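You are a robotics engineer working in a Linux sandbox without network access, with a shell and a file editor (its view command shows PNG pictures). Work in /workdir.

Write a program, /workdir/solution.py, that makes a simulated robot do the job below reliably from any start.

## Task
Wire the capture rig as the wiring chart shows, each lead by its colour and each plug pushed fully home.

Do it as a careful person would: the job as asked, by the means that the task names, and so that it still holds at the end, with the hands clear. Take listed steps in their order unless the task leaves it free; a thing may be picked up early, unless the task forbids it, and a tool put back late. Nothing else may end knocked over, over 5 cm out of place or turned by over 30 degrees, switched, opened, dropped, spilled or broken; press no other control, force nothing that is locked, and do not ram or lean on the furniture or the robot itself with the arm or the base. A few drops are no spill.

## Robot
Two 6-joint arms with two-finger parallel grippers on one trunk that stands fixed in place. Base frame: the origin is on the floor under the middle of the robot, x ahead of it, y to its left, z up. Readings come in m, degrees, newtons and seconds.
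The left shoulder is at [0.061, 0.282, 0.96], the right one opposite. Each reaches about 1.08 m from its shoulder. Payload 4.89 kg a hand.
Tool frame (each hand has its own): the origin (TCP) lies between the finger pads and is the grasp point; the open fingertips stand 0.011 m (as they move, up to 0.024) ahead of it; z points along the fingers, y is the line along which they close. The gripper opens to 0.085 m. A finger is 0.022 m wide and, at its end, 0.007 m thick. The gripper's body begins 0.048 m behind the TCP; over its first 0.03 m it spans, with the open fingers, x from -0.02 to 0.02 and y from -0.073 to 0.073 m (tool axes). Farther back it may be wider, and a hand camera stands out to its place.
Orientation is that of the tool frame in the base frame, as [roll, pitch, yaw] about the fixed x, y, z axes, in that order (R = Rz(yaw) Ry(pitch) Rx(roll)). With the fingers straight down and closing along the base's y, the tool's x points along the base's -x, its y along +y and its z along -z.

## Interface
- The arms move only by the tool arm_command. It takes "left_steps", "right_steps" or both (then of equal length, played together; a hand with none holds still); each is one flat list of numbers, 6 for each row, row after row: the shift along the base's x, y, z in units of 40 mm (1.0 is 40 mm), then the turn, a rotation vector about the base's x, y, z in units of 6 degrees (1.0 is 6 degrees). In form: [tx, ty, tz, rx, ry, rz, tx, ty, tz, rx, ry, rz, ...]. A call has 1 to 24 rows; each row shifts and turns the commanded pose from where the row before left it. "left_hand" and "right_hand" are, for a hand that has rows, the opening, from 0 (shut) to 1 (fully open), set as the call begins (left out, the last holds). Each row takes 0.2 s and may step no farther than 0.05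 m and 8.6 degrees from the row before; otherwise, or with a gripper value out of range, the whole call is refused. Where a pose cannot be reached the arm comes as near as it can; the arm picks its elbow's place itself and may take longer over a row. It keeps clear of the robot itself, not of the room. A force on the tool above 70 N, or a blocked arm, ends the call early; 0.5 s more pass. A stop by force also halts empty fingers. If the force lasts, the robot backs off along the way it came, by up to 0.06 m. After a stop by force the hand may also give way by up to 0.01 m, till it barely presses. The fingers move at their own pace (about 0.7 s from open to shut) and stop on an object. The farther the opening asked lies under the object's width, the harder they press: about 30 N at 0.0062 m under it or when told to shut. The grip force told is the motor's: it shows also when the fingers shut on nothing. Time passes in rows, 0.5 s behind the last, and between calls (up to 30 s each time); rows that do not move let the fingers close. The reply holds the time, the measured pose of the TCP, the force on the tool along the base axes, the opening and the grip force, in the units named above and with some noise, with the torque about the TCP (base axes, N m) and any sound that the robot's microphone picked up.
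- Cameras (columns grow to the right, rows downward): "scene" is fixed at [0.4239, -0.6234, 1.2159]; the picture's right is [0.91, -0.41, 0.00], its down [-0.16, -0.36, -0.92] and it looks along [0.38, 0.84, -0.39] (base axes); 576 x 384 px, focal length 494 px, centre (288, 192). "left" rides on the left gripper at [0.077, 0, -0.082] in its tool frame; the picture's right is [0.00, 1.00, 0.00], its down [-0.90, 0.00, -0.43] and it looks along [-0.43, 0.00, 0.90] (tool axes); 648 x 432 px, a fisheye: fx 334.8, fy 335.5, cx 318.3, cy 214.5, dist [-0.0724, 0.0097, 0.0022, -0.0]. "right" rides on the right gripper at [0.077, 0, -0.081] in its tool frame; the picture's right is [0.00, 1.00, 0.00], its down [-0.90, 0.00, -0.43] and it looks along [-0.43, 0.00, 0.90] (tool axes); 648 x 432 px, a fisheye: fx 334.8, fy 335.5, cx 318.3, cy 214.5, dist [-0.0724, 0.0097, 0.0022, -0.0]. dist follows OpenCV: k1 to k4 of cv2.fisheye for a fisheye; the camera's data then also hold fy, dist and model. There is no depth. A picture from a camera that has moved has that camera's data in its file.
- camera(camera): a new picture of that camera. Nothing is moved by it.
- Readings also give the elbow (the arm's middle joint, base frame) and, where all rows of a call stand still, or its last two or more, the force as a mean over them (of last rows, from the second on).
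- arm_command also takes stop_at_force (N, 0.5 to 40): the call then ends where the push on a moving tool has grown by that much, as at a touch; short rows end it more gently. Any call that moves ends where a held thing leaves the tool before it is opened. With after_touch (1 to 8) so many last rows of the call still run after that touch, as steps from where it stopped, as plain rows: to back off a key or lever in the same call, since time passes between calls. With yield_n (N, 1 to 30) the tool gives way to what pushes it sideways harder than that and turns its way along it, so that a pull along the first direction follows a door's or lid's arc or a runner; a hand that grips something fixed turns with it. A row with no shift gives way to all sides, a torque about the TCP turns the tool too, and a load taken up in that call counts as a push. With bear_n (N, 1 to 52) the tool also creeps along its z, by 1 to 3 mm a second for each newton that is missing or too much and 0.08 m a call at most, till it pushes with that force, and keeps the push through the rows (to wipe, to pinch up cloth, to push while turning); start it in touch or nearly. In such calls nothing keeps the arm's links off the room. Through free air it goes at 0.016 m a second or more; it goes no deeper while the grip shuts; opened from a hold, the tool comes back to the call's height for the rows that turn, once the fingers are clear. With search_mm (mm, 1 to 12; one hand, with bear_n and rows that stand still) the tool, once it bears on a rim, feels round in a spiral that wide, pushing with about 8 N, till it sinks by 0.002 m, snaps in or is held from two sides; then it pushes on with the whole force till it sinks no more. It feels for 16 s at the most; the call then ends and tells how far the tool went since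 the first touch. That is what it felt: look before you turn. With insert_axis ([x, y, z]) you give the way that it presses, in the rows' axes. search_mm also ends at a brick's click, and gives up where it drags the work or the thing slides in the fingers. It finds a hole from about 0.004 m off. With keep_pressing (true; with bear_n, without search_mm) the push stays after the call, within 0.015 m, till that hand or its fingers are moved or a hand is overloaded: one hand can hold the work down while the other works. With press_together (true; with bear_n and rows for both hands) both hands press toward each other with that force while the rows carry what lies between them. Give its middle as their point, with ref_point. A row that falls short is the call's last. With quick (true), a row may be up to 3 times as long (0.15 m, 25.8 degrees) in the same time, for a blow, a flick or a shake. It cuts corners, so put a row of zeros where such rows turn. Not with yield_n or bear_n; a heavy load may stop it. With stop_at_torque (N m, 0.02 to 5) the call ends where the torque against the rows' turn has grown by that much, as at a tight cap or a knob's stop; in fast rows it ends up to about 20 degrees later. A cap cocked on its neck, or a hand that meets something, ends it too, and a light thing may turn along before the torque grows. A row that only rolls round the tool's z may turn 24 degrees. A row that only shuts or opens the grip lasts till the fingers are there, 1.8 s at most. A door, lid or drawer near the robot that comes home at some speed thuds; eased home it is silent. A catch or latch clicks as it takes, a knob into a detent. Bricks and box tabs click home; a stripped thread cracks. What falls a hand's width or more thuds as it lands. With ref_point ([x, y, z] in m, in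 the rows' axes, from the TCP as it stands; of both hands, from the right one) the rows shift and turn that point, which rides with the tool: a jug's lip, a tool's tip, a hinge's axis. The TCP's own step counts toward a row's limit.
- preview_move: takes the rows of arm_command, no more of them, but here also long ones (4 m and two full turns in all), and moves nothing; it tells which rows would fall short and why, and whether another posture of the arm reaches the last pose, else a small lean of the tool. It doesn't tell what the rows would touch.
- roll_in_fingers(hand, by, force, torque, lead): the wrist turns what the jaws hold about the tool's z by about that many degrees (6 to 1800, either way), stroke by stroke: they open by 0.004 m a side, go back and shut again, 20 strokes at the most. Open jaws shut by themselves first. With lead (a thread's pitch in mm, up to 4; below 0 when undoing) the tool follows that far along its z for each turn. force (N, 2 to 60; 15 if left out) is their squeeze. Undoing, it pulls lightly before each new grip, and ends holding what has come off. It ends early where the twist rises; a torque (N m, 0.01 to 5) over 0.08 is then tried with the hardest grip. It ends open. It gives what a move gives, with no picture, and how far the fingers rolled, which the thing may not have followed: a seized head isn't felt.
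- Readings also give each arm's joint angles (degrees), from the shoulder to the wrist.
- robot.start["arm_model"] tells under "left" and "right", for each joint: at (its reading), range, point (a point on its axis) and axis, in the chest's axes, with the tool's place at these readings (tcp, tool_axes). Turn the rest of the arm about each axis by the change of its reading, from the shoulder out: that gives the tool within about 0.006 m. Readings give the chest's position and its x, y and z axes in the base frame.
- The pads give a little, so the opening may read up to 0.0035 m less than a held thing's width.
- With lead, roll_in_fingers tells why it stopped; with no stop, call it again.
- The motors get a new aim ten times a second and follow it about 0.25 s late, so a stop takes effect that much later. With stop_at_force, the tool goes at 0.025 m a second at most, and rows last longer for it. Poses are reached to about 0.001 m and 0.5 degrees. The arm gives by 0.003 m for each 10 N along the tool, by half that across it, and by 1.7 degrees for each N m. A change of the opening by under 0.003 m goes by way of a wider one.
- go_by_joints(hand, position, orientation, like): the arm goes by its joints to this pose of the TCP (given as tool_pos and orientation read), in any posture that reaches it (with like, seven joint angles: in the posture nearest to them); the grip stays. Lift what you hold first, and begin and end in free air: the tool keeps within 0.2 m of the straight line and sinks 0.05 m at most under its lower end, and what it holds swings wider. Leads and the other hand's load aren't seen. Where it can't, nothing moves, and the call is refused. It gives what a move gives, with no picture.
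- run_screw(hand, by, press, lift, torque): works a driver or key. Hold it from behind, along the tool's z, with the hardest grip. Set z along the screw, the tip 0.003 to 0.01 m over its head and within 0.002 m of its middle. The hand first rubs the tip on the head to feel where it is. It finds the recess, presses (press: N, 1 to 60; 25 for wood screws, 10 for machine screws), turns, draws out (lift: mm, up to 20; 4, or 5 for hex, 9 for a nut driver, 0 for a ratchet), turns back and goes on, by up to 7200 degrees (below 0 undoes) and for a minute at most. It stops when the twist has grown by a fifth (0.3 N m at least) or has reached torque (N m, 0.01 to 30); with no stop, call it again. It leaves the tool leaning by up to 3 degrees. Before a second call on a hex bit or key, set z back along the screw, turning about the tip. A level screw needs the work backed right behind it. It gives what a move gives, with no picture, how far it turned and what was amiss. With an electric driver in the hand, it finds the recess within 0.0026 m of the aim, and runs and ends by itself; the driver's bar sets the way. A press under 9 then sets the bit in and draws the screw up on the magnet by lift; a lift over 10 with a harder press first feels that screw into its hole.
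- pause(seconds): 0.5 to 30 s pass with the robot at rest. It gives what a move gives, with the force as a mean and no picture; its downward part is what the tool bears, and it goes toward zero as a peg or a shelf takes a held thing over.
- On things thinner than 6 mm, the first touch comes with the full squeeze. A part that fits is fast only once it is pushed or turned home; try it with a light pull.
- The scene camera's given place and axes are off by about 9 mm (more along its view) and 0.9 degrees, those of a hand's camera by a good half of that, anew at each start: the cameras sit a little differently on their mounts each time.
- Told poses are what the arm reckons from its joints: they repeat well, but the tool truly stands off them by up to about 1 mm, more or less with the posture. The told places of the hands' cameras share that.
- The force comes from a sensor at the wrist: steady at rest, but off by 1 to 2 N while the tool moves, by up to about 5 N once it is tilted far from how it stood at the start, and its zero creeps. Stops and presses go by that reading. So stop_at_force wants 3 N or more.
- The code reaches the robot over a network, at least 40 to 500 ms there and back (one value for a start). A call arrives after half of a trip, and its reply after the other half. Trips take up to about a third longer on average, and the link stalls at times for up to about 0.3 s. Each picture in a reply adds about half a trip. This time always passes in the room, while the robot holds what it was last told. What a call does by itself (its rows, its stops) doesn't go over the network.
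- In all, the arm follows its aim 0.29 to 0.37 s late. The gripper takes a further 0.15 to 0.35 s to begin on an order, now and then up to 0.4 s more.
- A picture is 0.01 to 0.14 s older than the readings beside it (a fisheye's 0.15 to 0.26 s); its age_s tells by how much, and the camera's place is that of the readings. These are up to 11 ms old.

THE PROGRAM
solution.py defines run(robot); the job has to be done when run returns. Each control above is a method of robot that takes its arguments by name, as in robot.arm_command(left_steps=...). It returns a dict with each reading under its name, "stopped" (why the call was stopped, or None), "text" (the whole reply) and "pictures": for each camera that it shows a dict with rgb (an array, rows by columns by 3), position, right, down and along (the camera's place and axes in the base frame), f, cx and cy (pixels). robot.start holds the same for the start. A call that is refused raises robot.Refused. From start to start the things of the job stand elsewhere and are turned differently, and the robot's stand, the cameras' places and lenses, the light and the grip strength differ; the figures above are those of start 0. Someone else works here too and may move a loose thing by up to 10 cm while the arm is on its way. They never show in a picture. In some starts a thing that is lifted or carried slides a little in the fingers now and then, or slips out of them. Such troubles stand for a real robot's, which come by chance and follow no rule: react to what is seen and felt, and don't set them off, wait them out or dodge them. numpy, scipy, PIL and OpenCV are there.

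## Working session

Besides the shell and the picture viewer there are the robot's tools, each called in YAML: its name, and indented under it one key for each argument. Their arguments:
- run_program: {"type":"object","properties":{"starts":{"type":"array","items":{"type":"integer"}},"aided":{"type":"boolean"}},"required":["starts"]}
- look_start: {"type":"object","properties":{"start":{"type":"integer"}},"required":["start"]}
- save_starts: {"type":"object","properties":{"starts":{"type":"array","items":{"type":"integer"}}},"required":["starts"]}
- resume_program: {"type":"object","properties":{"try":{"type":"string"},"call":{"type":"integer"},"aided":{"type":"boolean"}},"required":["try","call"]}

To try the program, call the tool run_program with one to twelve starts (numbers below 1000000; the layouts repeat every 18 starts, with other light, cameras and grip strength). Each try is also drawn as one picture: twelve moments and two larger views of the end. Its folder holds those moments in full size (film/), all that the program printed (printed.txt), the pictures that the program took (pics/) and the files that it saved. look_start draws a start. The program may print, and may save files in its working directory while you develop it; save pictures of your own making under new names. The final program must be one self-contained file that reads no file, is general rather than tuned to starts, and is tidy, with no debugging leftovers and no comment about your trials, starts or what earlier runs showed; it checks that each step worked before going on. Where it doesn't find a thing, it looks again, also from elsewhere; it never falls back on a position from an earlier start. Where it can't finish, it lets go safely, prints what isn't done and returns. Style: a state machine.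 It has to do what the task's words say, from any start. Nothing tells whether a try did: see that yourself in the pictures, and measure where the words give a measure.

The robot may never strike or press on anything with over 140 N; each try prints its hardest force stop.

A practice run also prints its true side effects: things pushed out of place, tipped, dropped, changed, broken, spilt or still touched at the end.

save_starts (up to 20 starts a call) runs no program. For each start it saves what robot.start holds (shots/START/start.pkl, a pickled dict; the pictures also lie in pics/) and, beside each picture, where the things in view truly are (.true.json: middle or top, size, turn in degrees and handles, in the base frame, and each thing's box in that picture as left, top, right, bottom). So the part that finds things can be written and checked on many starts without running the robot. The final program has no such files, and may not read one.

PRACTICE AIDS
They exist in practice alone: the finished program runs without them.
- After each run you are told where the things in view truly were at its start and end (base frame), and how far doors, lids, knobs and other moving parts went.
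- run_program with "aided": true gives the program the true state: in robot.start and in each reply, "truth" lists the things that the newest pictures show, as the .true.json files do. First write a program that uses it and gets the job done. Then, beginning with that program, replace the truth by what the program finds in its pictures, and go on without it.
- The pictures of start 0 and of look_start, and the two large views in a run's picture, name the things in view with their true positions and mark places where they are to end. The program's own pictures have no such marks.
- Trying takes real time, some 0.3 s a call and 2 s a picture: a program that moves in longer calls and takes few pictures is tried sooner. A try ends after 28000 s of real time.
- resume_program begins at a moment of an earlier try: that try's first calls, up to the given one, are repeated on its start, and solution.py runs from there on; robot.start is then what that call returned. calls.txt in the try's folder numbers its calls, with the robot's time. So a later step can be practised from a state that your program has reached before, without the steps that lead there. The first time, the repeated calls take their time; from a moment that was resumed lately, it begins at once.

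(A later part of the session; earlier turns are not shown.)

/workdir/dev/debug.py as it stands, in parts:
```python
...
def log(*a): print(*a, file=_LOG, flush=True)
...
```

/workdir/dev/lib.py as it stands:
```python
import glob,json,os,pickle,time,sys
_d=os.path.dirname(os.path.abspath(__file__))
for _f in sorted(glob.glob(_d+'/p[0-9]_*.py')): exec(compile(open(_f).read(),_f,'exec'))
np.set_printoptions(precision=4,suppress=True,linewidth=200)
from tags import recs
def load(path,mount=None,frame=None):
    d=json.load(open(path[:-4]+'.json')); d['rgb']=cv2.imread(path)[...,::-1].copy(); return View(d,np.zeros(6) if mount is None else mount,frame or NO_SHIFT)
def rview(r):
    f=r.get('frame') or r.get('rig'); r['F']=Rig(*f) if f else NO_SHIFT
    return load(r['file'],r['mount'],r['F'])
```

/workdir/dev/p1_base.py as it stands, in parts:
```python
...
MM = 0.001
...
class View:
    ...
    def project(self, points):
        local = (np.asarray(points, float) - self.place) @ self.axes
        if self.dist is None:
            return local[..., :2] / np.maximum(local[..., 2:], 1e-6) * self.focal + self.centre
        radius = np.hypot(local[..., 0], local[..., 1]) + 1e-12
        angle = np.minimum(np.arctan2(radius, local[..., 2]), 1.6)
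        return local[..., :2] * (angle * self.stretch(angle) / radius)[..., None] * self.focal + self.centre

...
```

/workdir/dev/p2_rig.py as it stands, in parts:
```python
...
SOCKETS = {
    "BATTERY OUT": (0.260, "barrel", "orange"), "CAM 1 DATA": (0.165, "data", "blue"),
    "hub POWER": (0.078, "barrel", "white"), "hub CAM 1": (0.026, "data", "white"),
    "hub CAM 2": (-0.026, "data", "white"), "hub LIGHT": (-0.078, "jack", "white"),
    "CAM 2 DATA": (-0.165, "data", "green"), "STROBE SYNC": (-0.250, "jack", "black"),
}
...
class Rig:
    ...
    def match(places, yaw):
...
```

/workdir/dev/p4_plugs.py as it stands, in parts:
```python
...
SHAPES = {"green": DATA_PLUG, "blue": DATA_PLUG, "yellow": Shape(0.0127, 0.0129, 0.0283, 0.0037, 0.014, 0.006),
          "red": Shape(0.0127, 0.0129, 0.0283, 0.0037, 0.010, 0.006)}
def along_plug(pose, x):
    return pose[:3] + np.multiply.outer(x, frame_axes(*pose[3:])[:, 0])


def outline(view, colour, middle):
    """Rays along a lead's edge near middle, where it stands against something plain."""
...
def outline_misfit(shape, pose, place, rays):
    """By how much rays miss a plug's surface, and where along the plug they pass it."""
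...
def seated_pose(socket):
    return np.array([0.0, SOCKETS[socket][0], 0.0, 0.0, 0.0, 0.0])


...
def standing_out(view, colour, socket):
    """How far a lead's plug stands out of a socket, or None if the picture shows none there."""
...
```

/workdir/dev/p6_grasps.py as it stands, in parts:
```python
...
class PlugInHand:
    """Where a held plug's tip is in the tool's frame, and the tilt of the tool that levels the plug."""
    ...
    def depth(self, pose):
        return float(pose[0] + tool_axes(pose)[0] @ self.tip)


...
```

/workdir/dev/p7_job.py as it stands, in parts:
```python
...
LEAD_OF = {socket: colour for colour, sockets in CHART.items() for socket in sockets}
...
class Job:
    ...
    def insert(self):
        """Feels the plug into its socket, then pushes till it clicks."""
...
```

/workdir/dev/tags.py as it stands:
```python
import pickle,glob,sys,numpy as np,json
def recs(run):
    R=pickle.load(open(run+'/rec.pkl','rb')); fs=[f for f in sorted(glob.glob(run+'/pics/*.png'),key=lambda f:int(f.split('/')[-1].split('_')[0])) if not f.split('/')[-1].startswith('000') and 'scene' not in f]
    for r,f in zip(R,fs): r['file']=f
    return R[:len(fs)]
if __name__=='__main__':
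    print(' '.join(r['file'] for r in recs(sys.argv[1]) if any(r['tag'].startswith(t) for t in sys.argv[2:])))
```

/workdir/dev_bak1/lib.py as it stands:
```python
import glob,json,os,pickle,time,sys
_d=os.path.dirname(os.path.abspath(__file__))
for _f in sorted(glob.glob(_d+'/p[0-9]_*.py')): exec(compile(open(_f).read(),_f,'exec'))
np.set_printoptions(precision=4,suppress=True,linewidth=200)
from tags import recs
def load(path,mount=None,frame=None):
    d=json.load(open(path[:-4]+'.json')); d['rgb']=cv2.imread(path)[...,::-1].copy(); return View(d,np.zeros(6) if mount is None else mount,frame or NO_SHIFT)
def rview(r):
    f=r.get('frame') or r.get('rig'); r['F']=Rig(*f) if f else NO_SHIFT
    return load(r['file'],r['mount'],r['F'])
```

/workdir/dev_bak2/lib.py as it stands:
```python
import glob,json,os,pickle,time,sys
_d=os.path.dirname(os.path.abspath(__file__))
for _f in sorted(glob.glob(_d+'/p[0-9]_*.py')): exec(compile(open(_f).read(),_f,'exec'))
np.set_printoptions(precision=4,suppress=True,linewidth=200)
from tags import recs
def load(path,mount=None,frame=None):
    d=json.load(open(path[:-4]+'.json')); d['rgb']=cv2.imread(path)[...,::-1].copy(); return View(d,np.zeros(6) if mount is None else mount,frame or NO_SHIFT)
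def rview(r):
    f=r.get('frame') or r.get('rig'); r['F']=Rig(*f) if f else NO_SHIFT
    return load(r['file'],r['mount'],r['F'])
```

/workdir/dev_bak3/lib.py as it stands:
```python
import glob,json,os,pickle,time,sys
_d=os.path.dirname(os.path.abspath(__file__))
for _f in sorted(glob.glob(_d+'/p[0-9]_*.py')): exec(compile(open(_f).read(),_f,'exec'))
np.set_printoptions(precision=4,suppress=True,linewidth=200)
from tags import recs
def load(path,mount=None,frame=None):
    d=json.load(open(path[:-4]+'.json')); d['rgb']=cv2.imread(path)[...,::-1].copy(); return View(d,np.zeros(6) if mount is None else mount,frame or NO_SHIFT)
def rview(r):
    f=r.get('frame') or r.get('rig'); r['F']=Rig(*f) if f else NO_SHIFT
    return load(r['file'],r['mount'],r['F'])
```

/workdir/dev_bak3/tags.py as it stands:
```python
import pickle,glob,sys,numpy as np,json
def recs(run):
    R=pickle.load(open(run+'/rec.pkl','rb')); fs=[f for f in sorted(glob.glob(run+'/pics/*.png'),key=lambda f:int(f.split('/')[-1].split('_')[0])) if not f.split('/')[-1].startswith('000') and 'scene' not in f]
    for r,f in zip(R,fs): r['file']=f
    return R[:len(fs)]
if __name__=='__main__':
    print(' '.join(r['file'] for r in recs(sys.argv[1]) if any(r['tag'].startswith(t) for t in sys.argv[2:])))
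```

View /workdir/v/a.png

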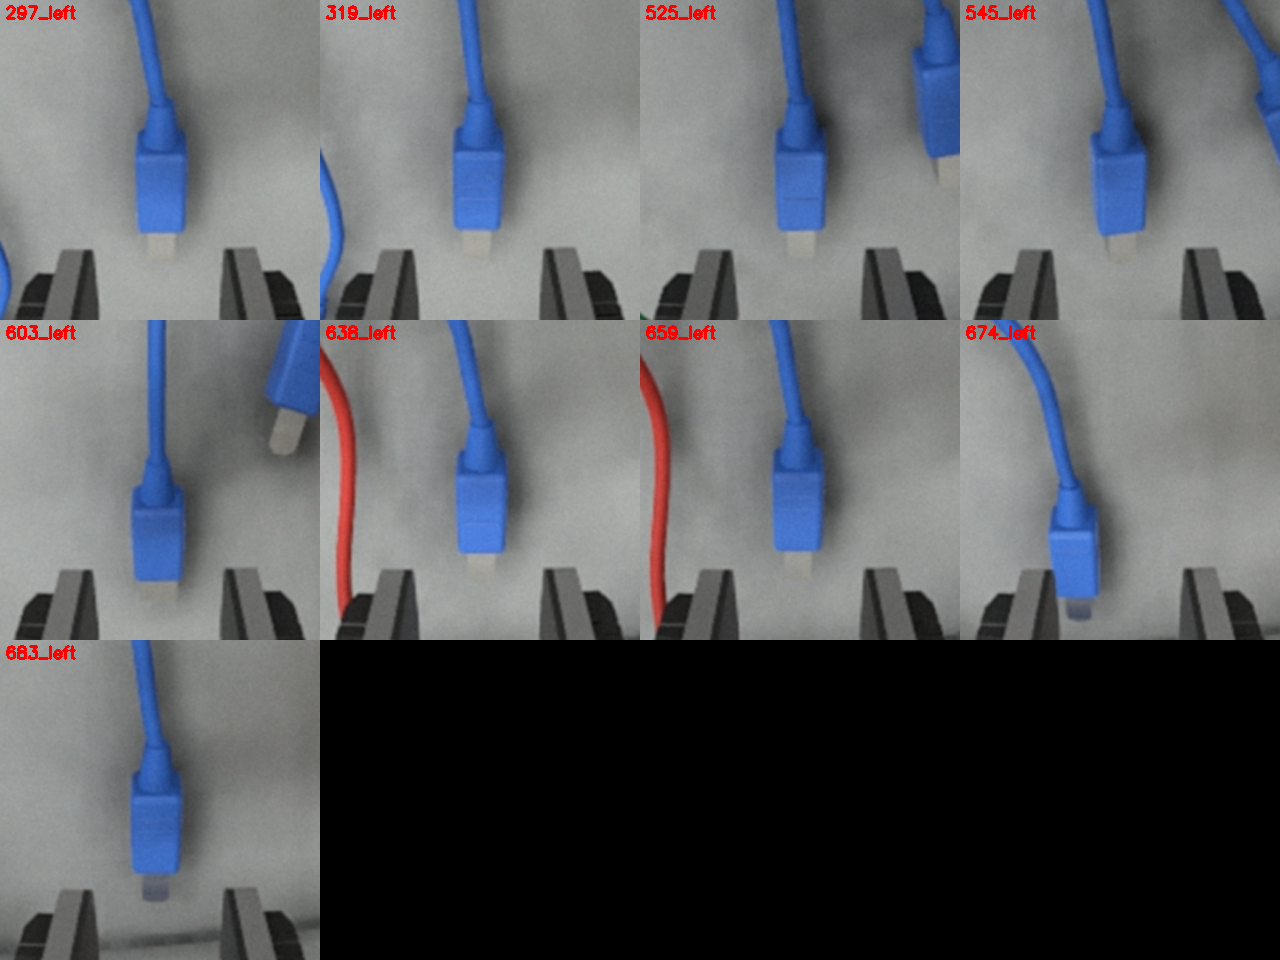

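```bash
cd /workdir && cat > dev/t23.py <<'E'
import sys,re; sys.path.insert(0,'/workdir/dev')
from lib import *
out=[]
for run in sorted(glob.glob('runs/01[378]_*')):
    L=open(run+'/log.txt').read().split('\n')
    S=[]
    for b in pickle.load(open(run+'/states.pkl','rb')) if os.path.exists(run+'/states.pkl') else []:
        try: S.append(pickle.loads(b))
        except Exception: pass
    for a,b in zip(S,S[1:]):
        if a['state']!='INSERT': continue
        ih=PlugInHand(**a['in_hand']); col=a['job']['colour']; st=[]
        for l in L:
            m=re.match(r'\s+call (\d+) stop:(.*)\| heard (.*?)\[(.*?)\] gap (\S+) F \[(.*)\]',l)
            if m and a['call']<int(m[1])<=b['call']:
                st.append((round(1000*(ih.depth(np.array(m[4].split(),float))-SHAPES[col].tip),1),m[3].strip(),float(m[6].split(',')[0])))
        out.append((run[9:],col,a['job']['socket'],st))
last=np.array([o[3][-1][0] for o in out if o[3]]); first=np.array([o[3][0][0] for o in out if o[3]])
print(len(out),'last',np.percentile(last,[0,1,10,50,90,99,100]),'first',np.percentile(first,[0,1,10,50,90,99,100]))
print(Counter(len(o[3]) for o in out))
for o in out:
    if not o[3] or len(o[3])>2 or abs(o[3][-1][0]-np.median(last))>2.2 or o[3][0][0]<-6.5: print(o)
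E
python3 dev/t23.py | cut -c1-200 | head -50
```

```text
288 last [-1.    -0.5    0.     0.6    1.3    1.913  2.2  ] first [-13.5   -13.065 -11.1    -7.6    -5.1    -4.087  -3.7  ]
Counter({2: 217, 3: 70, 4: 1})
('start18', 'green', 'CAM 2 DATA', [(-7.9, '', 2.3), (0.5, 'snap', -3.3)])
('start18', 'green', 'hub CAM 2', [(-7.5, '', 2.2), (0.1, 'snap', -1.7)])
('start18', 'blue', 'CAM 1 DATA', [(-8.4, '', 2.9), (-0.0, 'snap', -1.0)])
('start18', 'blue', 'hub CAM 1', [(-10.0, '', 0.2), (-0.5, 'snap', -1.8)])
('start18', 'yellow', 'hub LIGHT', [(-7.1, '', 2.6), (1.0, 'snap', -2.8)])
('start18', 'yellow', 'STROBE SYNC', [(-7.5, '', 2.3), (0.7, 'snap', -1.4)])
('start21', 'green', 'CAM 2 DATA', [(-8.0, '', 1.6), (0.2, 'snap', -2.6)])
('start21', 'green', 'hub CAM 2', [(-7.5, '', 1.5), (0.7, 'snap', -2.4)])
('start21', 'blue', 'CAM 1 DATA', [(-6.7, '', 2.2), (0.5, 'snap', -0.9)])
('start21', 'blue', 'hub CAM 1', [(-7.1, '', 2.4), (0.9, 'snap', -2.3)])
('start21', 'yellow', 'hub LIGHT', [(-7.1, '', 1.5), (1.0, 'snap', -2.3)])
('start21', 'yellow', 'STROBE SYNC', [(-8.8, '', -0.6), (1.0, 'snap', -2.4)])
('start21', 'red', 'hub POWER', [(-7.8, '', -0.2), (1.6, 'snap', -2.2)])
('start25', 'green', 'CAM 2 DATA', [(-7.5, '', 2.4), (0.2, 'snap', -1.5)])
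('start25', 'green', 'hub CAM 2', [(-7.1, '', 2.4), (0.2, 'snap', -0.8)])
('start25', 'blue', 'CAM 1 DATA', [(-8.3, '', 1.2), (0.1, 'snap', -1.5)])
('start25', 'blue', 'hub CAM 1', [(-8.0, '', 2.0), (-0.3, 'snap', -1.0)])
('start25', 'yellow', 'hub LIGHT', [(-7.4, '', 2.5), (0.7, 'snap', -1.7)])
('start25', 'yellow', 'STROBE SYNC', [(-12.7, '', -1.8), (0.7, 'snap', -1.9)])
('start25', 'red', 'BATTERY OUT', [(-6.7, '', 1.0), (0.1, 'snap', -2.3)])
('start27', 'green', 'CAM 2 DATA', [(-11.8, '', 0.2), (-0.3, 'snap', -3.9)])
('start27', 'green', 'hub CAM 2', [(-7.6, '', 1.9), (0.4, 'snap', -1.3)])
('start27', 'blue', 'CAM 1 DATA', [(-7.3, '', 2.7), (0.3, 'snap', -0.9)])
('start27', 'blue', 'hub CAM 1', [(-7.6, '', 2.7), (0.3, 'snap', -0.7)])
('start27', 'yellow', 'hub LIGHT', [(-9.2, '', 0.5), (1.3, 'snap', -2.1)])
('start27', 'yellow', 'STROBE SYNC', [(-11.8, '', -0.4), (0.0, 'snap', -2.5)])
('start27', 'red', 'hub POWER', [(-8.9, '', 0.9), (-0.2, 'snap', -1.5)])
('start27', 'red', 'BATTERY OUT', [(-8.7, '', 0.3), (0.4, 'snap', -1.8)])
('start44', 'green', 'CAM 2 DATA', [(-8.3, '', 0.0), (0.5, 'snap', -1.3)])
('start44', 'green', 'hub CAM 2', [(-8.3, '', 2.8), (0.3, 'snap', -0.6)])
('start44', 'blue', 'CAM 1 DATA', [(-7.5, '', 2.4), (0.5, 'snap', -0.5)])
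('start44', 'blue', 'hub CAM 1', [(-11.6, '', -0.3), (-0.4, 'snap', -2.7)])
('start44', 'yellow', 'hub LIGHT', [(-7.5, '', 2.6), (1.3, 'snap', -2.3)])
('start44', 'yellow', 'STROBE SYNC', [(-7.4, '', 1.5), (1.0, 'snap', -1.0)])
('start49', 'green', 'hub CAM 2', [(-10.6, '', -0.1), (-5.5, '', -0.5), (-5.2, '', -0.6), (-0.1, '', 2.7)])
('start49', 'green', 'CAM 2 DATA', [(-7.8, '', 2.3), (0.3, 'snap', -0.9)])
('start49', 'blue', 'CAM 1 DATA', [(-11.3, '', 0.1), (-0.4, 'snap', -3.1)])
('start49', 'blue', 'hub CAM 1', [(-8.1, '', 1.9), (0.3, 'snap', -3.9)])
('start49', 'yellow', 'hub LIGHT', [(-9.0, '', 0.9), (1.1, 'snap', -3.5)])
('start49', 'yellow', 'STROBE SYNC', [(-11.8, '', -0.8), (0.4, 'snap', -1.0)])
('start58', 'green', 'hub CAM 2', [(-7.0, '', 2.4), (0.2, 'snap', -1.1)])
('start58', 'blue', 'CAM 1 DATA', [(-7.0, '', 3.5), (0.8, 'snap', -0.8)])
('start58', 'blue', 'hub CAM 1', [(-11.2, '', 0.6), (-0.2, 'snap', -1.9)])
('start58', 'yellow', 'hub LIGHT', [(-6.7, '', 2.4), (1.5, 'snap', -1.0)])
('start58', 'yellow', 'STROBE SYNC', [(-7.4, '', 2.3), (1.5, 'snap', -3.1)])
('start64', 'green', 'CAM 2 DATA', [(-7.7, '', 2.5), (0.3, 'snap', -1.5)])
('start64', 'green', 'hub CAM 2', [(-7.4, '', 2.2), (0.5, 'snap', -1.5)])
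('start64', 'blue', 'CAM 1 DATA', [(-7.4, '', 2.2), (0.1, 'snap', -2.5)])Exception ignored on flushing sys.stdout:
BrokenPipeError: [Errno 32] Broken pipe
```

```bash
cd /workdir && cat dev/mkresume.py dev/resume.py dev/until.py; grep -n "put_back\|insert left -> PUT_BACK" runs/019_start4045/log.txt | cut -c1-120; grep -l "CROSSWISE\|would not go" runs/01*/log.txt; grep -n "would not go" runs/01[2-8]*/log.txt | cut -c1-140
```

```text
"""mkresume.py run call [extra.py]: builds solution.py that goes on from the first dumped state at that call."""
import sys,pickle,zlib,base64,subprocess,os
S=[(pickle.loads(b),b) for b in pickle.load(open(sys.argv[1]+'/states.pkl','rb'))]
d,b=[s for s in S if s[0]['call']==int(sys.argv[2])][0]; print('resume at',d['call'],d['state'],d['job']['colour'])
open('/workdir/dev/resume.py','w').write(f'''
_BLOB = {base64.b64encode(zlib.compress(b))!r}
def run(robot):
    job, state = restore(robot, _BLOB)
    while state is not State.DONE:
        state = getattr(job, state.name.lower())()
''')
subprocess.run(['/workdir/dev/build.sh','debug.py','resume.py']+sys.argv[3:])

_BLOB = b'eJzNmnk81Nv/x+2m0qJcKRUVUiRLi4QjylTKVknFMGaGwTRkRmizb9cUZUqJFuUiS6XF3pHsBjNkrWQrLqrbolTSbywfH99un3u/3/9+n8djPD7O87zen/c5n/f7fc4c/ETOPVARGLtOsJVZIiQijcY2uc4SZTCJTAqbJWa0zcxs91Y2S9jFzYE92kXUle7mRR+/dfKgUOhsljTd85C7j5odyc2DonbIk8Z0Jnp4EH3YLAk7DwrJjc5geniSmOxoNkt0rCebJU4nj3eJZpsIBLONBB3YoWxLtrKJoEmGiUgImyrBEiUzfdwpoyIhR212eNg4F2YJ6rJNTU13/OBfYz9MBJhsh3DDwt8EBLTGrnpYDSlKRHwCjL04eqVA3Rdmp2LoDqDfIntJcD8Pk99w15vedJ2LyUfVFtk1mHylTWTRoDIHk4//XoHJ+Q/ne1CGyY9JZeA7jhZj8oGx8T3C5Llj/j/8F/9yMPlp2+Q3z0LqoHacrYTUn7nwglEEredbCgwsM14fx3MHJJ5HgKNtHeSuETTZrZ83yanyT6V6w92BhdkmYqlUHdzT9fnD5WqUh4hIviBdcgN14mGOT7XqYNTclMroxjx49W1SqcmGFHjYv3LBIwc3UHgxuud2Fw/6nasFgm75kzxLaqGGpQ4dUNXW+5ld48EtuTYl+8tQzrllcjF8lSsIeOFFkMziwShK38cYX5TrTqdwfL+4gltApEzOhQf/krVbJpGP8oB5fRdufnUBGiFJ293W8KB9ZqjDbu6U5wsGmf+QpQHOl3mU6h4udFfKmebajXKjmDwL23VOwLnJ3ddbjAfjuOszjFUKYPKlYvnbHslwgW9F5bLHTsB6vXqMfTEX2lRc9a1fi/JT6wXpVekuQEv463bXEC4cKJK5NH8Jyo9zz/Veb6cC62Ntc+eZcKHy488mQBrlw8vr9fYLOYFuk8yBZyJcKHK+P8hNCuXrxLYelGwlAicL/el3FLiQZt4gJUoogLf50SaVkQRXekU2bHznAGgexzsImbVQe+/nM4t68if10+s9Hk2/SAHNa6txYuq1cMggvul2M8rjGhrFGVpkoH7/9JyuRzWQqvq1ilmF8vup3jMvKhOBy7R8r6+6NbBb2OBiShfKV8hGzhJXIoLuoujGpUdroDLe4pOtMOqfy/CqK5GXCMASN/dw4tNq+CRHzblDEuUvG4alrt8mgiNMuwgX82qobmDmkHgWtZ+tK57eo04EEbW4QqcqDrwq6dHzZIp/06hSIZt22gO9xce3Nw1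xoK7wbN0nA/mT9hfsv10W9dkOjIRmWJnacKDA2tNMpUuoXvKlD/7YEBHoRtxKGn5fBXFOnxuWTtE/a7F8cuI2CSiknhZqBVVQ1XnvkGsKqi/XHPAEV4nAUDj4taxzFVykrp4gbonyfTs5788IkQCVrGYn2lYJB1hUmUYSynetj9bPZjuAoC1h2787VMLmnQFvI2govx1+dl77YSKIo7szi1oroOqr73oLp/gflxadzXlpDw62/BDwnVEJ889XbZ9XgPq/J/KY+Vkde7Bvj2heObECpp09uj40ENX7NqnfCA4hgtWi1hF7RSqgzNaRkXsfUL2sNvi9g00EaQXnL0y3L4dhpLuLv7NQvdSDwJPGsURQYRHU0vy8DG57ePOPFUyUXwi7Gx2tRwQH9Q/tpNqUQVVqCoOzCOWm2/tfCu8mgjLyqsHlTaXQfhmT2qOI8stcOcZIFRFY3zjTOPCpFHbrS99avgf176ra0ds384jgvZxnc6ZJKdRt5Xw2jcyb1K/vUApcdsseeD4+F7sishTelqpiSLbmTeoZb+USZGrsQVedwqbyqhIYtvOvadImqN7tsYFlqzQRtGZ6/ZZDLYHqkT41UQaoXq1LaJG0kAMQ5hmKDrcWw8IBHfPS9txJbmt+4OIpBWsQRACyhkUPoMTrRMCk58Jykw3hm+0T4RpNy9M90wJB/lHpLd7xWXBITNJS1jsXcj/v7kq8dAPmTAsx2+YUAHCqvZvzIu5D8nIF0U9aeZP6abcy5v+QCAS4H8KFBe4PoHt66ZHh1XmTenvhoWNecQEg6FLdxo7we5A7b3OvSRGqv1nu10IsDADcaqPcgKf3oMLF9VIXGSg/lHcspCInAJy3jRrpiqiDW2YXc2rS0PWlN8m/4LcVNJAW8zLg0aY6eDRP+aRSLLp+ENSGr6UnUICfdspHnkAdPPBeb0nmjPxJvtvxnsMScUcQmtHl2ZfDg9a91QuVzqD1WYewq8RQnQJGPji2NvvyIKeOan7qAcpXrpPEFy+mgNgmsUuhxjxoemTurHM9KHfWEQvpzyEBGceQYDthHgzyAnE8A7S+zl0XZXC8kww0vnjtHankwqAv61QGNVCeHqAoIWJoB/I5hwPfnufCmts9v7dqofyc18pPFwocwEt5uU8jdC6ck+hltbAXfT5OgVR3KsABfE236DGT58LpoRkRLgCtf639Q/2PzR3AZiOLYft3tVDmksXM3HdT8sfw7PQ9NxzAkUR/XxhRCx+mt9Us/QvlT7aVf+0dJAD50vfSSbP4+v4wU0E51H4ZiPQ8EEgGV0IOrpp2rwYexeueXctD9USjymM6I3bgpAanm3OwBsaaK6SVXED9n02ILocDBNBIqlBU6K6GQUQOd8FTVF+vlpt57TgZHD1aq7O4thombF6S6D2lfs7MmBWoQiUBy/5Otcwj1XAuL+p9/h1UL5T8KK3omT3wlzX9oTKrGr7pGZQ/8Q3Vh5Yt3uAWQABd2Vltvpkc6C0Hc3LiUX1KfdWq+VQysHEanr50BwcetfV5u/suyrdn659fYUsG26IUTso2V0G1ysyZ5ytR+0svzbrtL2oPdnRHN5YEVME9qxWzEjxQ/cbdPe/N95AB1TT54WupKhg0s6I3vgTVX0lNDysNJgGi2m4cyKqE9iNv1+qdmFLfL+5KdHQkgAbhrM47tyrhnMoyyUcsVP94KbVp904+n29gvtmiEg67DO83Po3qQ8RO7p2/nwAG3uOKnuyphOwUJ4vq/SgPCBU80kYkgJqejOhDHRUwSsY8Yk4nan+aTbdk6koCmPNazWnt2wqYwDqe8s0Z1cce2hevsJcArCzWjiSGVEBCu5VQWDrKN8x9pW9hQACtD1U1xX6vgCL1BTI6PihP9I8OFN/Oj78R08HvSysgLZ7MK85Ducytx9JNawlAb3bYzqeyFbCv73ynVRXqX9p8RtDThQSg9Xzjkdjccpgbkz7dPADVf118ObyxzQG4SK03/La3HJ5213m9ZIqeYqtsckeMDHCiJguffS2DXON+z9dT9g9nvv3QNpxPBsrWa9frxJXBqO0X9IyOoDxSJ/W7UrEdIGRkGdTol0Gyeebsok0oj0hbR3ioQgLl5h4rN3SVQuNoA1yNOMqfrpupZxVpD8p83854wiiF5p9XbR54iK4fQPia6LSz9kApMyOdKFMKv65K3fEuDOWqLnMKzmiSwKsh0T9S7pXANo3LW0R2otybKlIo6G4P3FNWCwvRS+CczweHo5agXCL/1YEeV3sgNyDh9cq+BCroXjhb0Jw7yU023N3pspkABs38GjgjxbBYjxO7MhPlh5OBxPbHJNCSWreMcL0YpkW2apofQnlUlc5pnXISOC8q39Y+/ADOajmXvs0fXb8OHLF8/VUgAEgOBlU1UB5Aq9q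06OvpKE89rqasbRsA2nGvfZk+92FnWpG7CBldX6ooqx1J9/xBcZHQI5W8+xD3Zq/aZiGUx3x3e1FmHAAquG9fFHXegxIzvyXcOI3ydOGmE+dXB4DZJA31klD++hSe4K8rnQfjJurX8WsjM20/uoLDIYvf7besgzZ2NbwBrzzInlh/4h283nWfdgWfDhmHqy2tg7he3/v5r1D+7kPdmpmJLuAgWy3YZUMd1DcN8DnZiNp/4yO6pzTGFZhuU/7+9QcPGhzHPfkI8ie514Z9Z4Y/8L8fGG2/ubyGB136C/z6QlGulyMhe262M9jA0KQvesGD3IOdnQcsUa7o127ZtsYZhHCtxcqSeJD53WbryesoP71/tmvUKRdQpfdCS86PBxXEo+4ez0e5xpng0PccZ3Br10Yzgb08eEHyzgPu7AJ4Y+L9xkeJ6H9sdQFrjWX331DkwZA7usrBPai+aFirqbeUCrxbulOthHhQqj7snb48qneYlSnnK+oCHEjfgXwzF+74rWS9khrKh28yKyLqnQDrZbajdgYXnga1D2Lmohw/L4H2qcsJCO1Q3+B7kgsJN9tqFZVRXvVy37aQ/a7gvrJtXXIgF/opNtFHxFFePG0XbPzLFTyLMVmlasWF9HXWSTWLUH74WeCCOYpU8PGY6vm/VLhwWO1an5kMyvfo+65bbkwBjXdxu2cIcaFlUXk2F4dy5uUuV9GFZKCzXaqTllELHYyydjf25U/ynd9qLG6sJIMwiuu65v218MBhjhOhFeWGzRvltnFIQF7FVrF3uAYKBIa0gVcoZ+7KEXNqIYElmQcyfJP436+yGpt6nqA8XrLmUwl//Yl7HmIfZ1gDm6U3RUScRt9P0q6VZiIjJKDo8Tr65ttqKFF+ormnGtWbRNV9u3LUAahKDhbPv14NVfG8+zOLUN7VnVP47gcJaK/pumR3sBpevvqct/VNPkybqK/hanaXLhDswUqfx4cYXRw4pG++dmM+qm8x3zL88joZrH+nyZ0fyYFPYvya0lJRHtEyTUvDmAySt+DvzNbmwPWvj5YlJ6I8830SoY5rDwIMUy0D+6vg3Mdy5b1t6PMPzz11xTuXDFLvHSmIbqiC7V0qCoKnpsyvpld4QQsZGPociw31roIS+59nMqfwaZ1rMmz7ycD5y0KB1awqaEMvzh10Q7m7buHK3X1koPRZ3sducRW8fP2pY104yusfHyKes3UAIqdatd82VMKRAQ5TNRn1b9Oa6DtLB8lgyeun0p+ZlbDUynjmzVsoN/D40Xw1wQFoxXd0tYtWwrluObtU/FD737U8TiTcIoObK9RoQuf56y/BuFgoHuVbX7UPJ8mTQdDW86lr9lXAA0Ph1OBW1L6zQvyBb/oUANOmEyKel0PNeKl8fBKq/1KvqAVGyCBv2P6Mp185lNnG01OdYn/fvh/taTQisHm09cESzXJ4pE46+2Qdat/kXoD0Il8KuNtgujhduhxaf4x6u9YX1W+z999y7AoFrMAl1PVklsF7HzWTAo6hPKN9c4voAwpoKRF8l363DMZ1Enz37kX5hdPPm/VyKMAjw6BxtlkZvErIXDjDAuWNBxPJe7gUkP77qpeVfK5wX2VHyiqUKzzVVoyup4D3n/R1dvWVwt+PNDIeK6L8TvrSQ9r9/PnZIif+nc9V1es6VH7kTfJFPQ+WnXxDAVs0o1bVniiFltll9n2FKG++/T4nqpUIFB9xbnKXlMLGO29Cl51F+TxRvRWHc4jA/+q7V2cy+d8Pbc/NWWqCcseOBZ1DWSTQt4/+adbuEijSZnmpcyB3kmf/vnnno2EiyJsRUSsnVAJxAuLPp7flTs7/ERl6i8gPIqjR0O67EcJfn7UcW1kkVN/fMLhcpZIfnz1HNpeefACHlkjM18vPhcUT6+NvFnJb1jgFgo8459Ikz/tQ7No58Zd78ya5a/QHw4QTgeCehlX00h/3oP05P5lkgXzImfj+SP+iTNP3DARsJtuBJeJA86SwqTOos0ZPhqlzkHNh6bFzYZlww0Ih9KS3YMHb2KyVCeDnk0qEBzGFy3svF/2NIyfBWHqEY+mRk2IsPcKx9MhJMpYe4Vh65KQZS49wLD1yEo2lRziWHjmpxtIjHEuPnGRj6RGOpUdOurH0CMfSIyfhWHqE//P85fzL/OVg6sciXcyHQqO5ef23sf5wS69x1P3Gv53KI5z6NCwt0aoW868eWHqEY+mRWMbSIxxLj8Qylh7hWHoklrH0CMfSI7GMpUc4lh6JZSw9wrH0SCxj6RGOpUdiGUuPcCw9EstYeoT/8/zl/Mv85WDqx2Jd2INC/m8DXWJHcn/vllrMoj5n2OvVnbRGzKKNpUc4lh4JZCw9wrH0SCBj6RGOpUcCGUuPcCw9EshYeoRj6ZFAxtIjHEuPBDK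WHuFYeiSQsfQIx9IjgYylR/g/z1/Ov8xfDqZ+NNA9WSI0ojN59M/jVAU8rB+PWSoOD7Om67lfb5pOVcEDpHUxHky0erLEGBQik58jkWyWMJm/AbJls2Y40xnuFBLT2Y3OYJsIsCQmfqeQ7YhMtikLx6AwHYgkVwa/K8mNRkO6ssSN3DzpTIoHO3rcDxNB6mITQc9gftKxxD0ojp6M0WTUG2cCVBz/o8L/LDYRmOhD9iA6OY07I3bImTHafbQzzpZNXcz/KPA/KrZsT9YMGpFOYdgxPZyxeojxHXPz9OC3jE4MncKenBOWqDvN04nBH6jy3+uCWPBoVTBSf9P6JvuAZArUcSCv2hr/AuZtlxBSCf0DSjT6JVHilAwEJq61/TSj0AL5wtFXgG1tMPtT1KzcB7CK0Wn32Pr5pLWFr21OFdSumbRmaji74QJBeswahSXGdPMiepD5nj/MtugPXpI9OYQQNktkdBD8dyHGcCO5UvhvxZMlTPQ4xGaJejg7UZn8DlQ32tjc8Lu6MX61sUW8I3C+nPjjUR20Sf00uPpRB1ylgUtbdOAGzC4t1Uzfua1Q4KdrrK6KM5geFCaJ+gu74ibCY7XVKFkt/iNpF5MH734x7duxsBPuvl3PE+9LgXlzSFZGb3jwY6RX6wdcJ0y/OXbBYFnZQ6+t66B0d8z3BQMdsF1BzP+cUSr82cOwsYqaCp8Xi1/snlUPOf51xT1BHXBXSUto7e1U2HvQ9ZiVWj0cggZCe7Z2QMEG7z+VNNJgymCPp4hmPSxLGlHjzOyA6pnxb5NKU+H4/p9CJzN+MRzh8WmSCShI65C/kAXfbzV9ub+6DeZPvMQxsSiD6ubBZFOn8V8IiUgjjqYAVcYI91l3SNdAmQPYIaPxLUJzozuxqQGj5OAxpW2pKxGCozk7MokONMoo/Y0l5KAx9T9Pjv/iP0+MBAXHpeI0oo+dD9Frwu7YK/KzKhyHYm6Ojvxs/YdhCawwbSnetkH34YH77k9kz8Gpb9mTJe5Mt6MS6WR+pIkeciNTaOMRRaM4MsfuhPgFgZ9IeIP5owFqMYAvlFAeLIq0WYlH7OANrBsdRy+8wb4PTfyqcwNvYHVyNKDl+KrRvsqfKPyoJdKdRouP8qi1QorBhHbihjLWuq9wotVGAG2dfA5yM9aKpBTegOw3xYK530Tr4TlTWn/9NEo70jp+Q+F76e7mTGciXoKMibQErR34DKmjHf/pAkiy7lxAUXmCB3XzHxUkSsb/b/iaROa5Pzvu8I3HecW6mvNvniqNdpw7jls//tW8hSuFB82C1+lqd4r5N7FCnorGMybwojSchtKfeFDbnJ56Ze+ln3C77uUBeOcgHtQEditmvNLkO6ExdDVqdTt/kCJEb2cGMsa/zS4e/jXVy9y0ll59Q76ht/WPifMMzP5zEH9X/+cY/1kNEQx/iSdFaD+tlFXqezWJ41hnfWf/IqPVeDDRigeI5/zSyqA5kyljowwfvygsYSbJnT0+O5uq1yVb+/Bnxy9+u0XATTwoGrdFYU1jurnR7IjelMkZQuYDD1chD5x48vggJlsn+031EiJeIq3o/FI8kVo+usBdH4tqeZux7MLDD2PxljE1y8LG887AWnviZjLL5F3HcpNCTfz/nV/UjJ8zC/46s27cMpsZtEsQD+uWbyzsf/31f8MpY9unWL7x4NDo5zGf+JmlEVki4u82jp+2WiyoEbfDw8YvT5dxX9rzU0d1LF0mMutOsWblvmQ8rH5WCqTmiv2E2ycSCnJmeAsbP7PFA15Jo3bIfhP+8LIwkwpMTSpYpBU36+GLG/wITzvMrwJ9/1NS/YsaIBj+Ek+2omb+I1wnc+nv4UotnJJN1KKJ2ZhLjzllzp+N0Wrk3YAHjwiXZXGxQhRq8c/5A4x+sj3ur9FP2fvfO+TJ3xPzt0SMKUvWP+z4uh3MTQKW7gPF82PURBTV4CxyWVv2Hg9w6tU9x2DdBeD7s4Idiy7sB1oJdvTv9/3hr3d8yKoa2xczQ/DHn8CcdWK7uVwCXDDwhxF7259jW3U8vKsoHe025D2xYF/uMJslXgjHFmz+Sk39BydHsp8U4GQ69b86X6mg40nw5fulIvtiD4CS5VVXB/QZoEBUlqJz3x/sXZDzZcdD639xUjWOiXvFd/Kbmvnn8jkJMDW/QWWz8YSTICfZ68G66R3jTj5TCs0SRnYVTLanp9r/AeYRaH8='
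def run(robot):
    job, state = restore(robot, _BLOB)
    while state is not State.DONE:
        state = getattr(job, state.name.lower())()

def run(robot):
    job, state = restore(robot, _BLOB)
    state = getattr(job, state.name.lower())(); first = job.colour
    while state is not State.DONE and job.open_sockets(first) and job.setbacks[first] < 9:
        state = getattr(job, state.name.lower())()
153:[255-258 t=684 cpu=0.0] insert left -> PUT_BACK 
155:[258-261 t=698 cpu=0.0] put_back left -> RECOVER 
170:[277-280 t=757 cpu=0.0] insert left -> PUT_BACK 
171:[280-283 t=772 cpu=0.0] put_back left -> RECOVER 
329:[469-472 t=1265 cpu=0.0] insert left -> PUT_BACK 
332:[472-475 t=1277 cpu=0.0] put_back left -> RECOVER 
428:[579-582 t=1564 cpu=0.1] insert left -> PUT_BACK 
430:[582-585 t=1576 cpu=0.1] put_back left -> RECOVER 
465:[622-625 t=1678 cpu=0.1] insert left -> PUT_BACK 
466:[625-628 t=1688 cpu=0.0] put_back left -> RECOVER 
550:[713-716 t=1910 cpu=0.0] insert left -> PUT_BACK 
552:[716-719 t=1922 cpu=0.0] put_back left -> RECOVER 
runs/012_start40/log.txt
runs/016_start80/log.txt
runs/019_start4045/log.txt
runs/012_start40/log.txt:283:  SETBACK yellow its plug would not go into STROBE SYNC
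runs/016_start80/log.txt:28:  SETBACK green its plug would not go into CAM 2 DATA
```

```bash
cd /workdir && sed -n '470,620p' runs/019_start4045/log.txt | grep -v "scan \|{'green\|plug_room\|recover\|choose" | sed 's/array//g; s/  */ /g' | cut -c1-230 | sed 's/stop: stopped in row \([0-9]*\) (left hand): the force on the tool changed by as much as was asked; the commanded pose now l*i*/F-stop \1/' | tail -75
```

```text
[663-667 t=1780 cpu=0.2] take_cable left -> LAY (([-0.1541, 0.1526, 0.0068, 47.6112, -0. , -0.4 ]), 0.0031)
[667-672 t=1812 cpu=0.1] lay left -> RECOVER 
[674-680 t=1825 cpu=2.0] find left -> PLAN_PLUG ([([ -0.1332, -0.0321, -0.0229, -59.3509, 27.6098, 6.4066])], [])
 SETBACK blue no plug lies ready to be taken; laying it anew
[680-680 t=1825 cpu=0.0] plan_plug left -> PLAN_CABLE ('CAM 1 DATA', ([-0.0438, 0.1638, -0.043 , -7.1089, 0.1913, 2.7578]))
 cable_path (56, ([-0.1512, -0.0017, -0.0413]), ([-0.0149, 0.0255, 0.0017]), ([0. , 0.458]))
[680-680 t=1825 cpu=0.1] plan_cable left -> TAKE_CABLE (([-0.1911, 0.0547, 0.0258, 89.9041, 0. , 0. ]), 0.108, 0.108, 0, ([0.075, 0. ]), False, 0.10099999999999999, ([-0.3011, 0.0547, -0.01 ]))
 cable_shift [ 0.0005 -0. -0. ]
[680-684 t=1838 cpu=0.2] take_cable left -> DRAG (([-0.1904, 0.0542, 0.0253, 89.8112, -0.3 , -0. ]), 0.0031)
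 SETBACK blue it lay awkwardly and was drawn aside
[684-686 t=1846 cpu=0.0] drag left -> RECOVER 
[688-694 t=1859 cpu=1.8] find left -> PLAN_PLUG ([], [])
 SETBACK blue no plug lies ready to be taken; laying it anew
[694-694 t=1859 cpu=0.0] plan_plug left -> PLAN_CABLE ('CAM 1 DATA', ([-0.0438, 0.1638, -0.043 , -7.1089, 0.1913, 2.7578]))
 cable_path (31, ([-0.2548, 0.0582, -0.0643]), ([-0.0398, 0.026 , 0. ]), ([0.194, 0.44 ]))
[694-694 t=1859 cpu=0.0] plan_cable left -> TAKE_CABLE (([-0.2443, 0.0636, -0.0282, 12.1583, 0. , 0. ]), 0.216, 0.216, 180, ([ 0.075, -0. ]), np.False_, 0.12912500000000002, ([-0.12 , 0.1636, 0.025 ]))
 cable_shift [-0.0002 0.001 0. ]
 call 697 F-stop 19 | heard [-0.2448 0.0641 -0.026 12.1112 0.2 0.1 ] gap 0.0133 F [0.2, 0.7, 1.2]
[694-699 t=1872 cpu=0.2] take_cable left -> DRAG (([-0.2444, 0.0643, -0.025 , 12.1112, -0.3 , 0.1 ]), 0.0031)
 SETBACK blue it lay awkwardly and was drawn aside
[699-702 t=1884 cpu=0.1] drag left -> RECOVER 
[704-704 t=1889 cpu=0.0] inspect left -> CHECK 
 standing_out 0.0055
 standing_out 0.0055
 standing_out 0.0045000000000000005
 SETBACK red no plug is fully home in BATTERY OUT
[704-710 t=1896 cpu=0.6] check left -> TAKE_PLUG BATTERY OUT
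[710-713 t=1905 cpu=0.0] take_plug left -> INSERT (([-0.0055, 0.26 , 0. , 0. , 0. , 0. ]), 0.0124, PlugInHand(tip=([-0.0264, 0. , 0.0239]), tilt=np.float64(9.899999999999995)))
 call 714 F-stop 3 | heard [-0.0254 0.2596 0.019 0.2112 9.9 -0.1 ] gap 0.0124 F [-0.1, 0.1, 0.9]
 call 715 F-stop 5 | heard [-0.0252 0.2596 0.0192 0.2112 9.5 0.2 ] gap 0.0124 F [-0.6, 0.4, 0.6]
 call 716 F-stop 6 | heard [-0.0251 0.2597 0.0192 0.2112 9.2 0. ] gap 0.0124 F [-4.2, 0.4, 1.5]
 SETBACK red its plug would not go into BATTERY OUT
[713-716 t=1910 cpu=0.0] insert left -> PUT_BACK 
 call 717 stop: | heard pop [-0.0743 0.2595 0.019 0.3112 10.1 -0.2 ] gap 0.0124 F [0.2, 0.2, 0.7]
[716-719 t=1922 cpu=0.0] put_back left -> RECOVER 
 standing_out 0.0
[721-723 t=1928 cpu=0.3] check left -> CHECK hub POWER
 standing_out 0.0
[723-725 t=1930 cpu=0.3] check left -> CHECK hub CAM 1
 standing_out 0.0
[725-728 t=1939 cpu=0.3] check right -> CHECK hub CAM 2
 standing_out -0.001
[728-730 t=1941 cpu=0.3] check right -> CHECK hub LIGHT
 standing_out -0.0005
[730-732 t=1944 cpu=0.4] check right -> CHECK CAM 2 DATA
 standing_out -0.0005
[732-734 t=1946 cpu=0.2] check right -> CHOOSE STROBE SYNC
[734-741 t=1958 cpu=1.8] find left -> PLAN_PLUG ([([-0.0847, 0.2751, -0.044 , 39.8877, 0. , -2.1168])], [])
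[741-741 t=1958 cpu=0.0] plan_plug left -> TAKE_PLUG ('BATTERY OUT', ([-0.0847, 0.2751, -0.044 , 39.8877, 0. , -2.1168]))
[741-745 t=1970 cpu=0.2] take_plug left -> CARRY (([-0.0832, 0.2762, -0.0439, 39.633 , 0.0504, -1.7781]), 0.0124, PlugInHand(tip=([-0.0259, -0. , 0.0254]), tilt=np.float64(9.849639831464717)))
 FAULT offset [-0.001 0.0017 0.0003]
[745-747 t=1978 cpu=0.0] carry left -> INSERT 
 call 748 F-stop 9 | heard [-0.0272 0.2577 0.0211 -0.1888 10. -0.3 ] gap 0.0124 F [-1.6, -0.5, 0.4]
 call 749 F-stop 4 | heard [-0.0269 0.2579 0.0208 -0.1888 9.5 -0.2 ] gap 0.0124 F [-1.9, -0.1, 0.5]
 call 750 stop: stopped in row 3 (left hand): it sank and bears again, or is held from two sides; the commanded pose is now th | heard snap [-0.0178 0.2601 0.0186 -0.2888 9. -0.4 ] gap 0.0124 F [-1.9, 0.0, 1.0]
[747-752 t=1990 cpu=0.0] insert left -> CHECK snap
 standing_out 0.0
[752-754 t=1992 cpu=0.2] check left -> CHOOSE BATTERY OUT
[754-754 t=1992 cpu=0.0] inspect left -> CHECK 
 standing_out 0.0005
[754-756 t=1994 cpu=0.2] check left -> CHECK BATTERY OUT
 standing_out -0.0005
[756-758 t=1997 cpu=0.3] check left -> CHECK hub POWER
 standing_out 0.0
[758-760 t=1999 cpu=0.3] check left -> CHECK hub CAM 1
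 standing_out 0.0
[760-763 t=2007 cpu=0.3] check right -> CHECK hub CAM 2
 standing_out -0.0005
[763-765 t=2010 cpu=0.3] check right -> CHECK hub LIGHT
 standing_out -0.0005
[765-767 t=2012 cpu=0.4] check right -> CHECK CAM 2 DATA
 standing_out -0.0005
[767-769 t=2014 cpu=0.2] check right -> CHOOSE STROBE SYNC
[769-769 t=2014 cpu=0.0] inspect right -> FINISH 
[769-770 t=2018 cpu=0.0] finish right -> DONE 
```

```bash
cd /workdir && cat > dev/t24.py <<'E'
import sys; sys.path.insert(0,'/workdir/dev')
from lib import *
run=sys.argv[1]; sock=sys.argv[2]; out=[]
for r in recs(run):
    if not r['tag'].startswith('check'): continue
    v=rview(r); seat=seated_pose(sock); uv=v.project(along_plug(seat,-0.025))
    if np.linalg.norm(uv-v.centre)>25: continue
    g=standing_out(v,LEAD_OF[sock],sock); x,y=uv.round().astype(int); im=cv2.resize(v.rgb[y-50:y+50,x-50:x+50,::-1],None,fx=4,fy=4,interpolation=cv2.INTER_CUBIC)
    for d in (0,-0.0283,-0.0406):
        for s in (-1,1):
            p=(v.project(seat[:3]+[d,s*0.009,0])-[x-50,y-50]+0.5)*4; cv2.circle(im,tuple(p.round().astype(int).tolist()),2,(255,255,0),-1)
    cv2.putText(im,f"{os.path.basename(r['file'])[:-4]} {g}",(5,18),0,.55,(255,255,255),2); out.append(im)
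while len(out)%3: out.append(out[0]*0)
cv2.imwrite('v/a.png',np.vstack([np.hstack(out[i:i+3]) for i in range(0,len(out),3)]))
E
python3 dev/t24.py runs/019_start4045 "BATTERY OUT"
```

```text
(no output)
```

View /workdir/v/a.png

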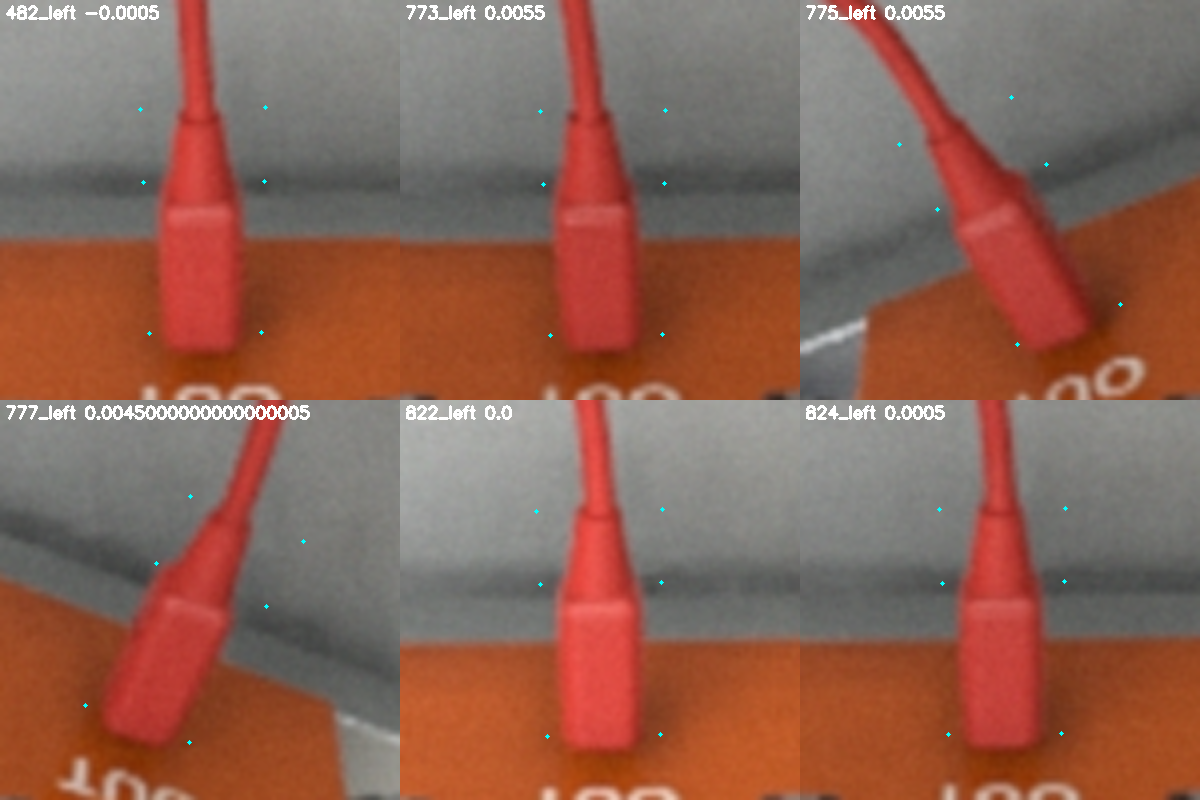

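```bash
cd /workdir && cat > dev/t25.py <<'E'
import sys; sys.path.insert(0,'/workdir/dev')
from lib import *
from multiprocessing import Pool
def measure(view, colour, socket, variants):
    shape, seat = SHAPES[colour], seated_pose(socket)
    rays = outline(view, colour, along_plug(seat, -shape.rear / 2 - 0.005))
    gaps=np.arange(-4, 34) * 0.5 * MM; S=np.zeros((len(gaps),len(variants)))
    for i,gap in enumerate(gaps):
        for j,(a,y) in enumerate(variants):
            miss,where=outline_misfit(shape, seat + [-gap, a*MM, 0, y, 0, 0], view.place, rays)
            S[i,j]=np.exp(-(miss / (0.8 * MM)) ** 2)[where > -shape.rear - 0.018 + gap].sum()
    return S*np.linalg.norm(seat[:3] - view.place) / view.focal[0]/shape.rear
V=[(a,y) for a in (-.7,0,.7) for y in (-4.5,-3,-1.5,0,1.5,3,4.5)]
def one(run):
    out=[]
    for r in recs(run):
        if not r['tag'].startswith('check') or 'frame' not in r: continue
        v=rview(r)
        d={s:np.linalg.norm(v.project(along_plug(seated_pose(s),-0.025))-v.centre) for s in SOCKETS}; s=min(d,key=d.get)
        if d[s]>25: continue
        out.append((run,os.path.basename(r['file']),s,measure(v,LEAD_OF[s],s,V)))
    return out
if __name__=='__main__':
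    with Pool(os.cpu_count()) as p: O=sum(p.map(one,[r for r in sorted(glob.glob('runs/01[235789]_*')) if os.path.exists(r+'/rec.pkl')],1),[])
    pickle.dump((V,O),open('v/checks.pkl','wb')); print(len(O))
E
nproc; time OMP_NUM_THREADS=1 timeout 570 python3 dev/t25.py
```

```text
2
real	9m30.025s
user	0m0.519s
sys	0m0.115s
```

```bash
cd /workdir && pkill -f t25.py; sed -i 's/np.arange(-4, 34) \* 0.5 \* MM/np.arange(-6, 16) * 0.5 * MM/' dev/t25.py && time OMP_NUM_THREADS=1 OPENBLAS_NUM_THREADS=1 python3 dev/t25.py
```

```text
1203
real	9m1.252s
user	16m57.449s
sys	0m1.856s
```

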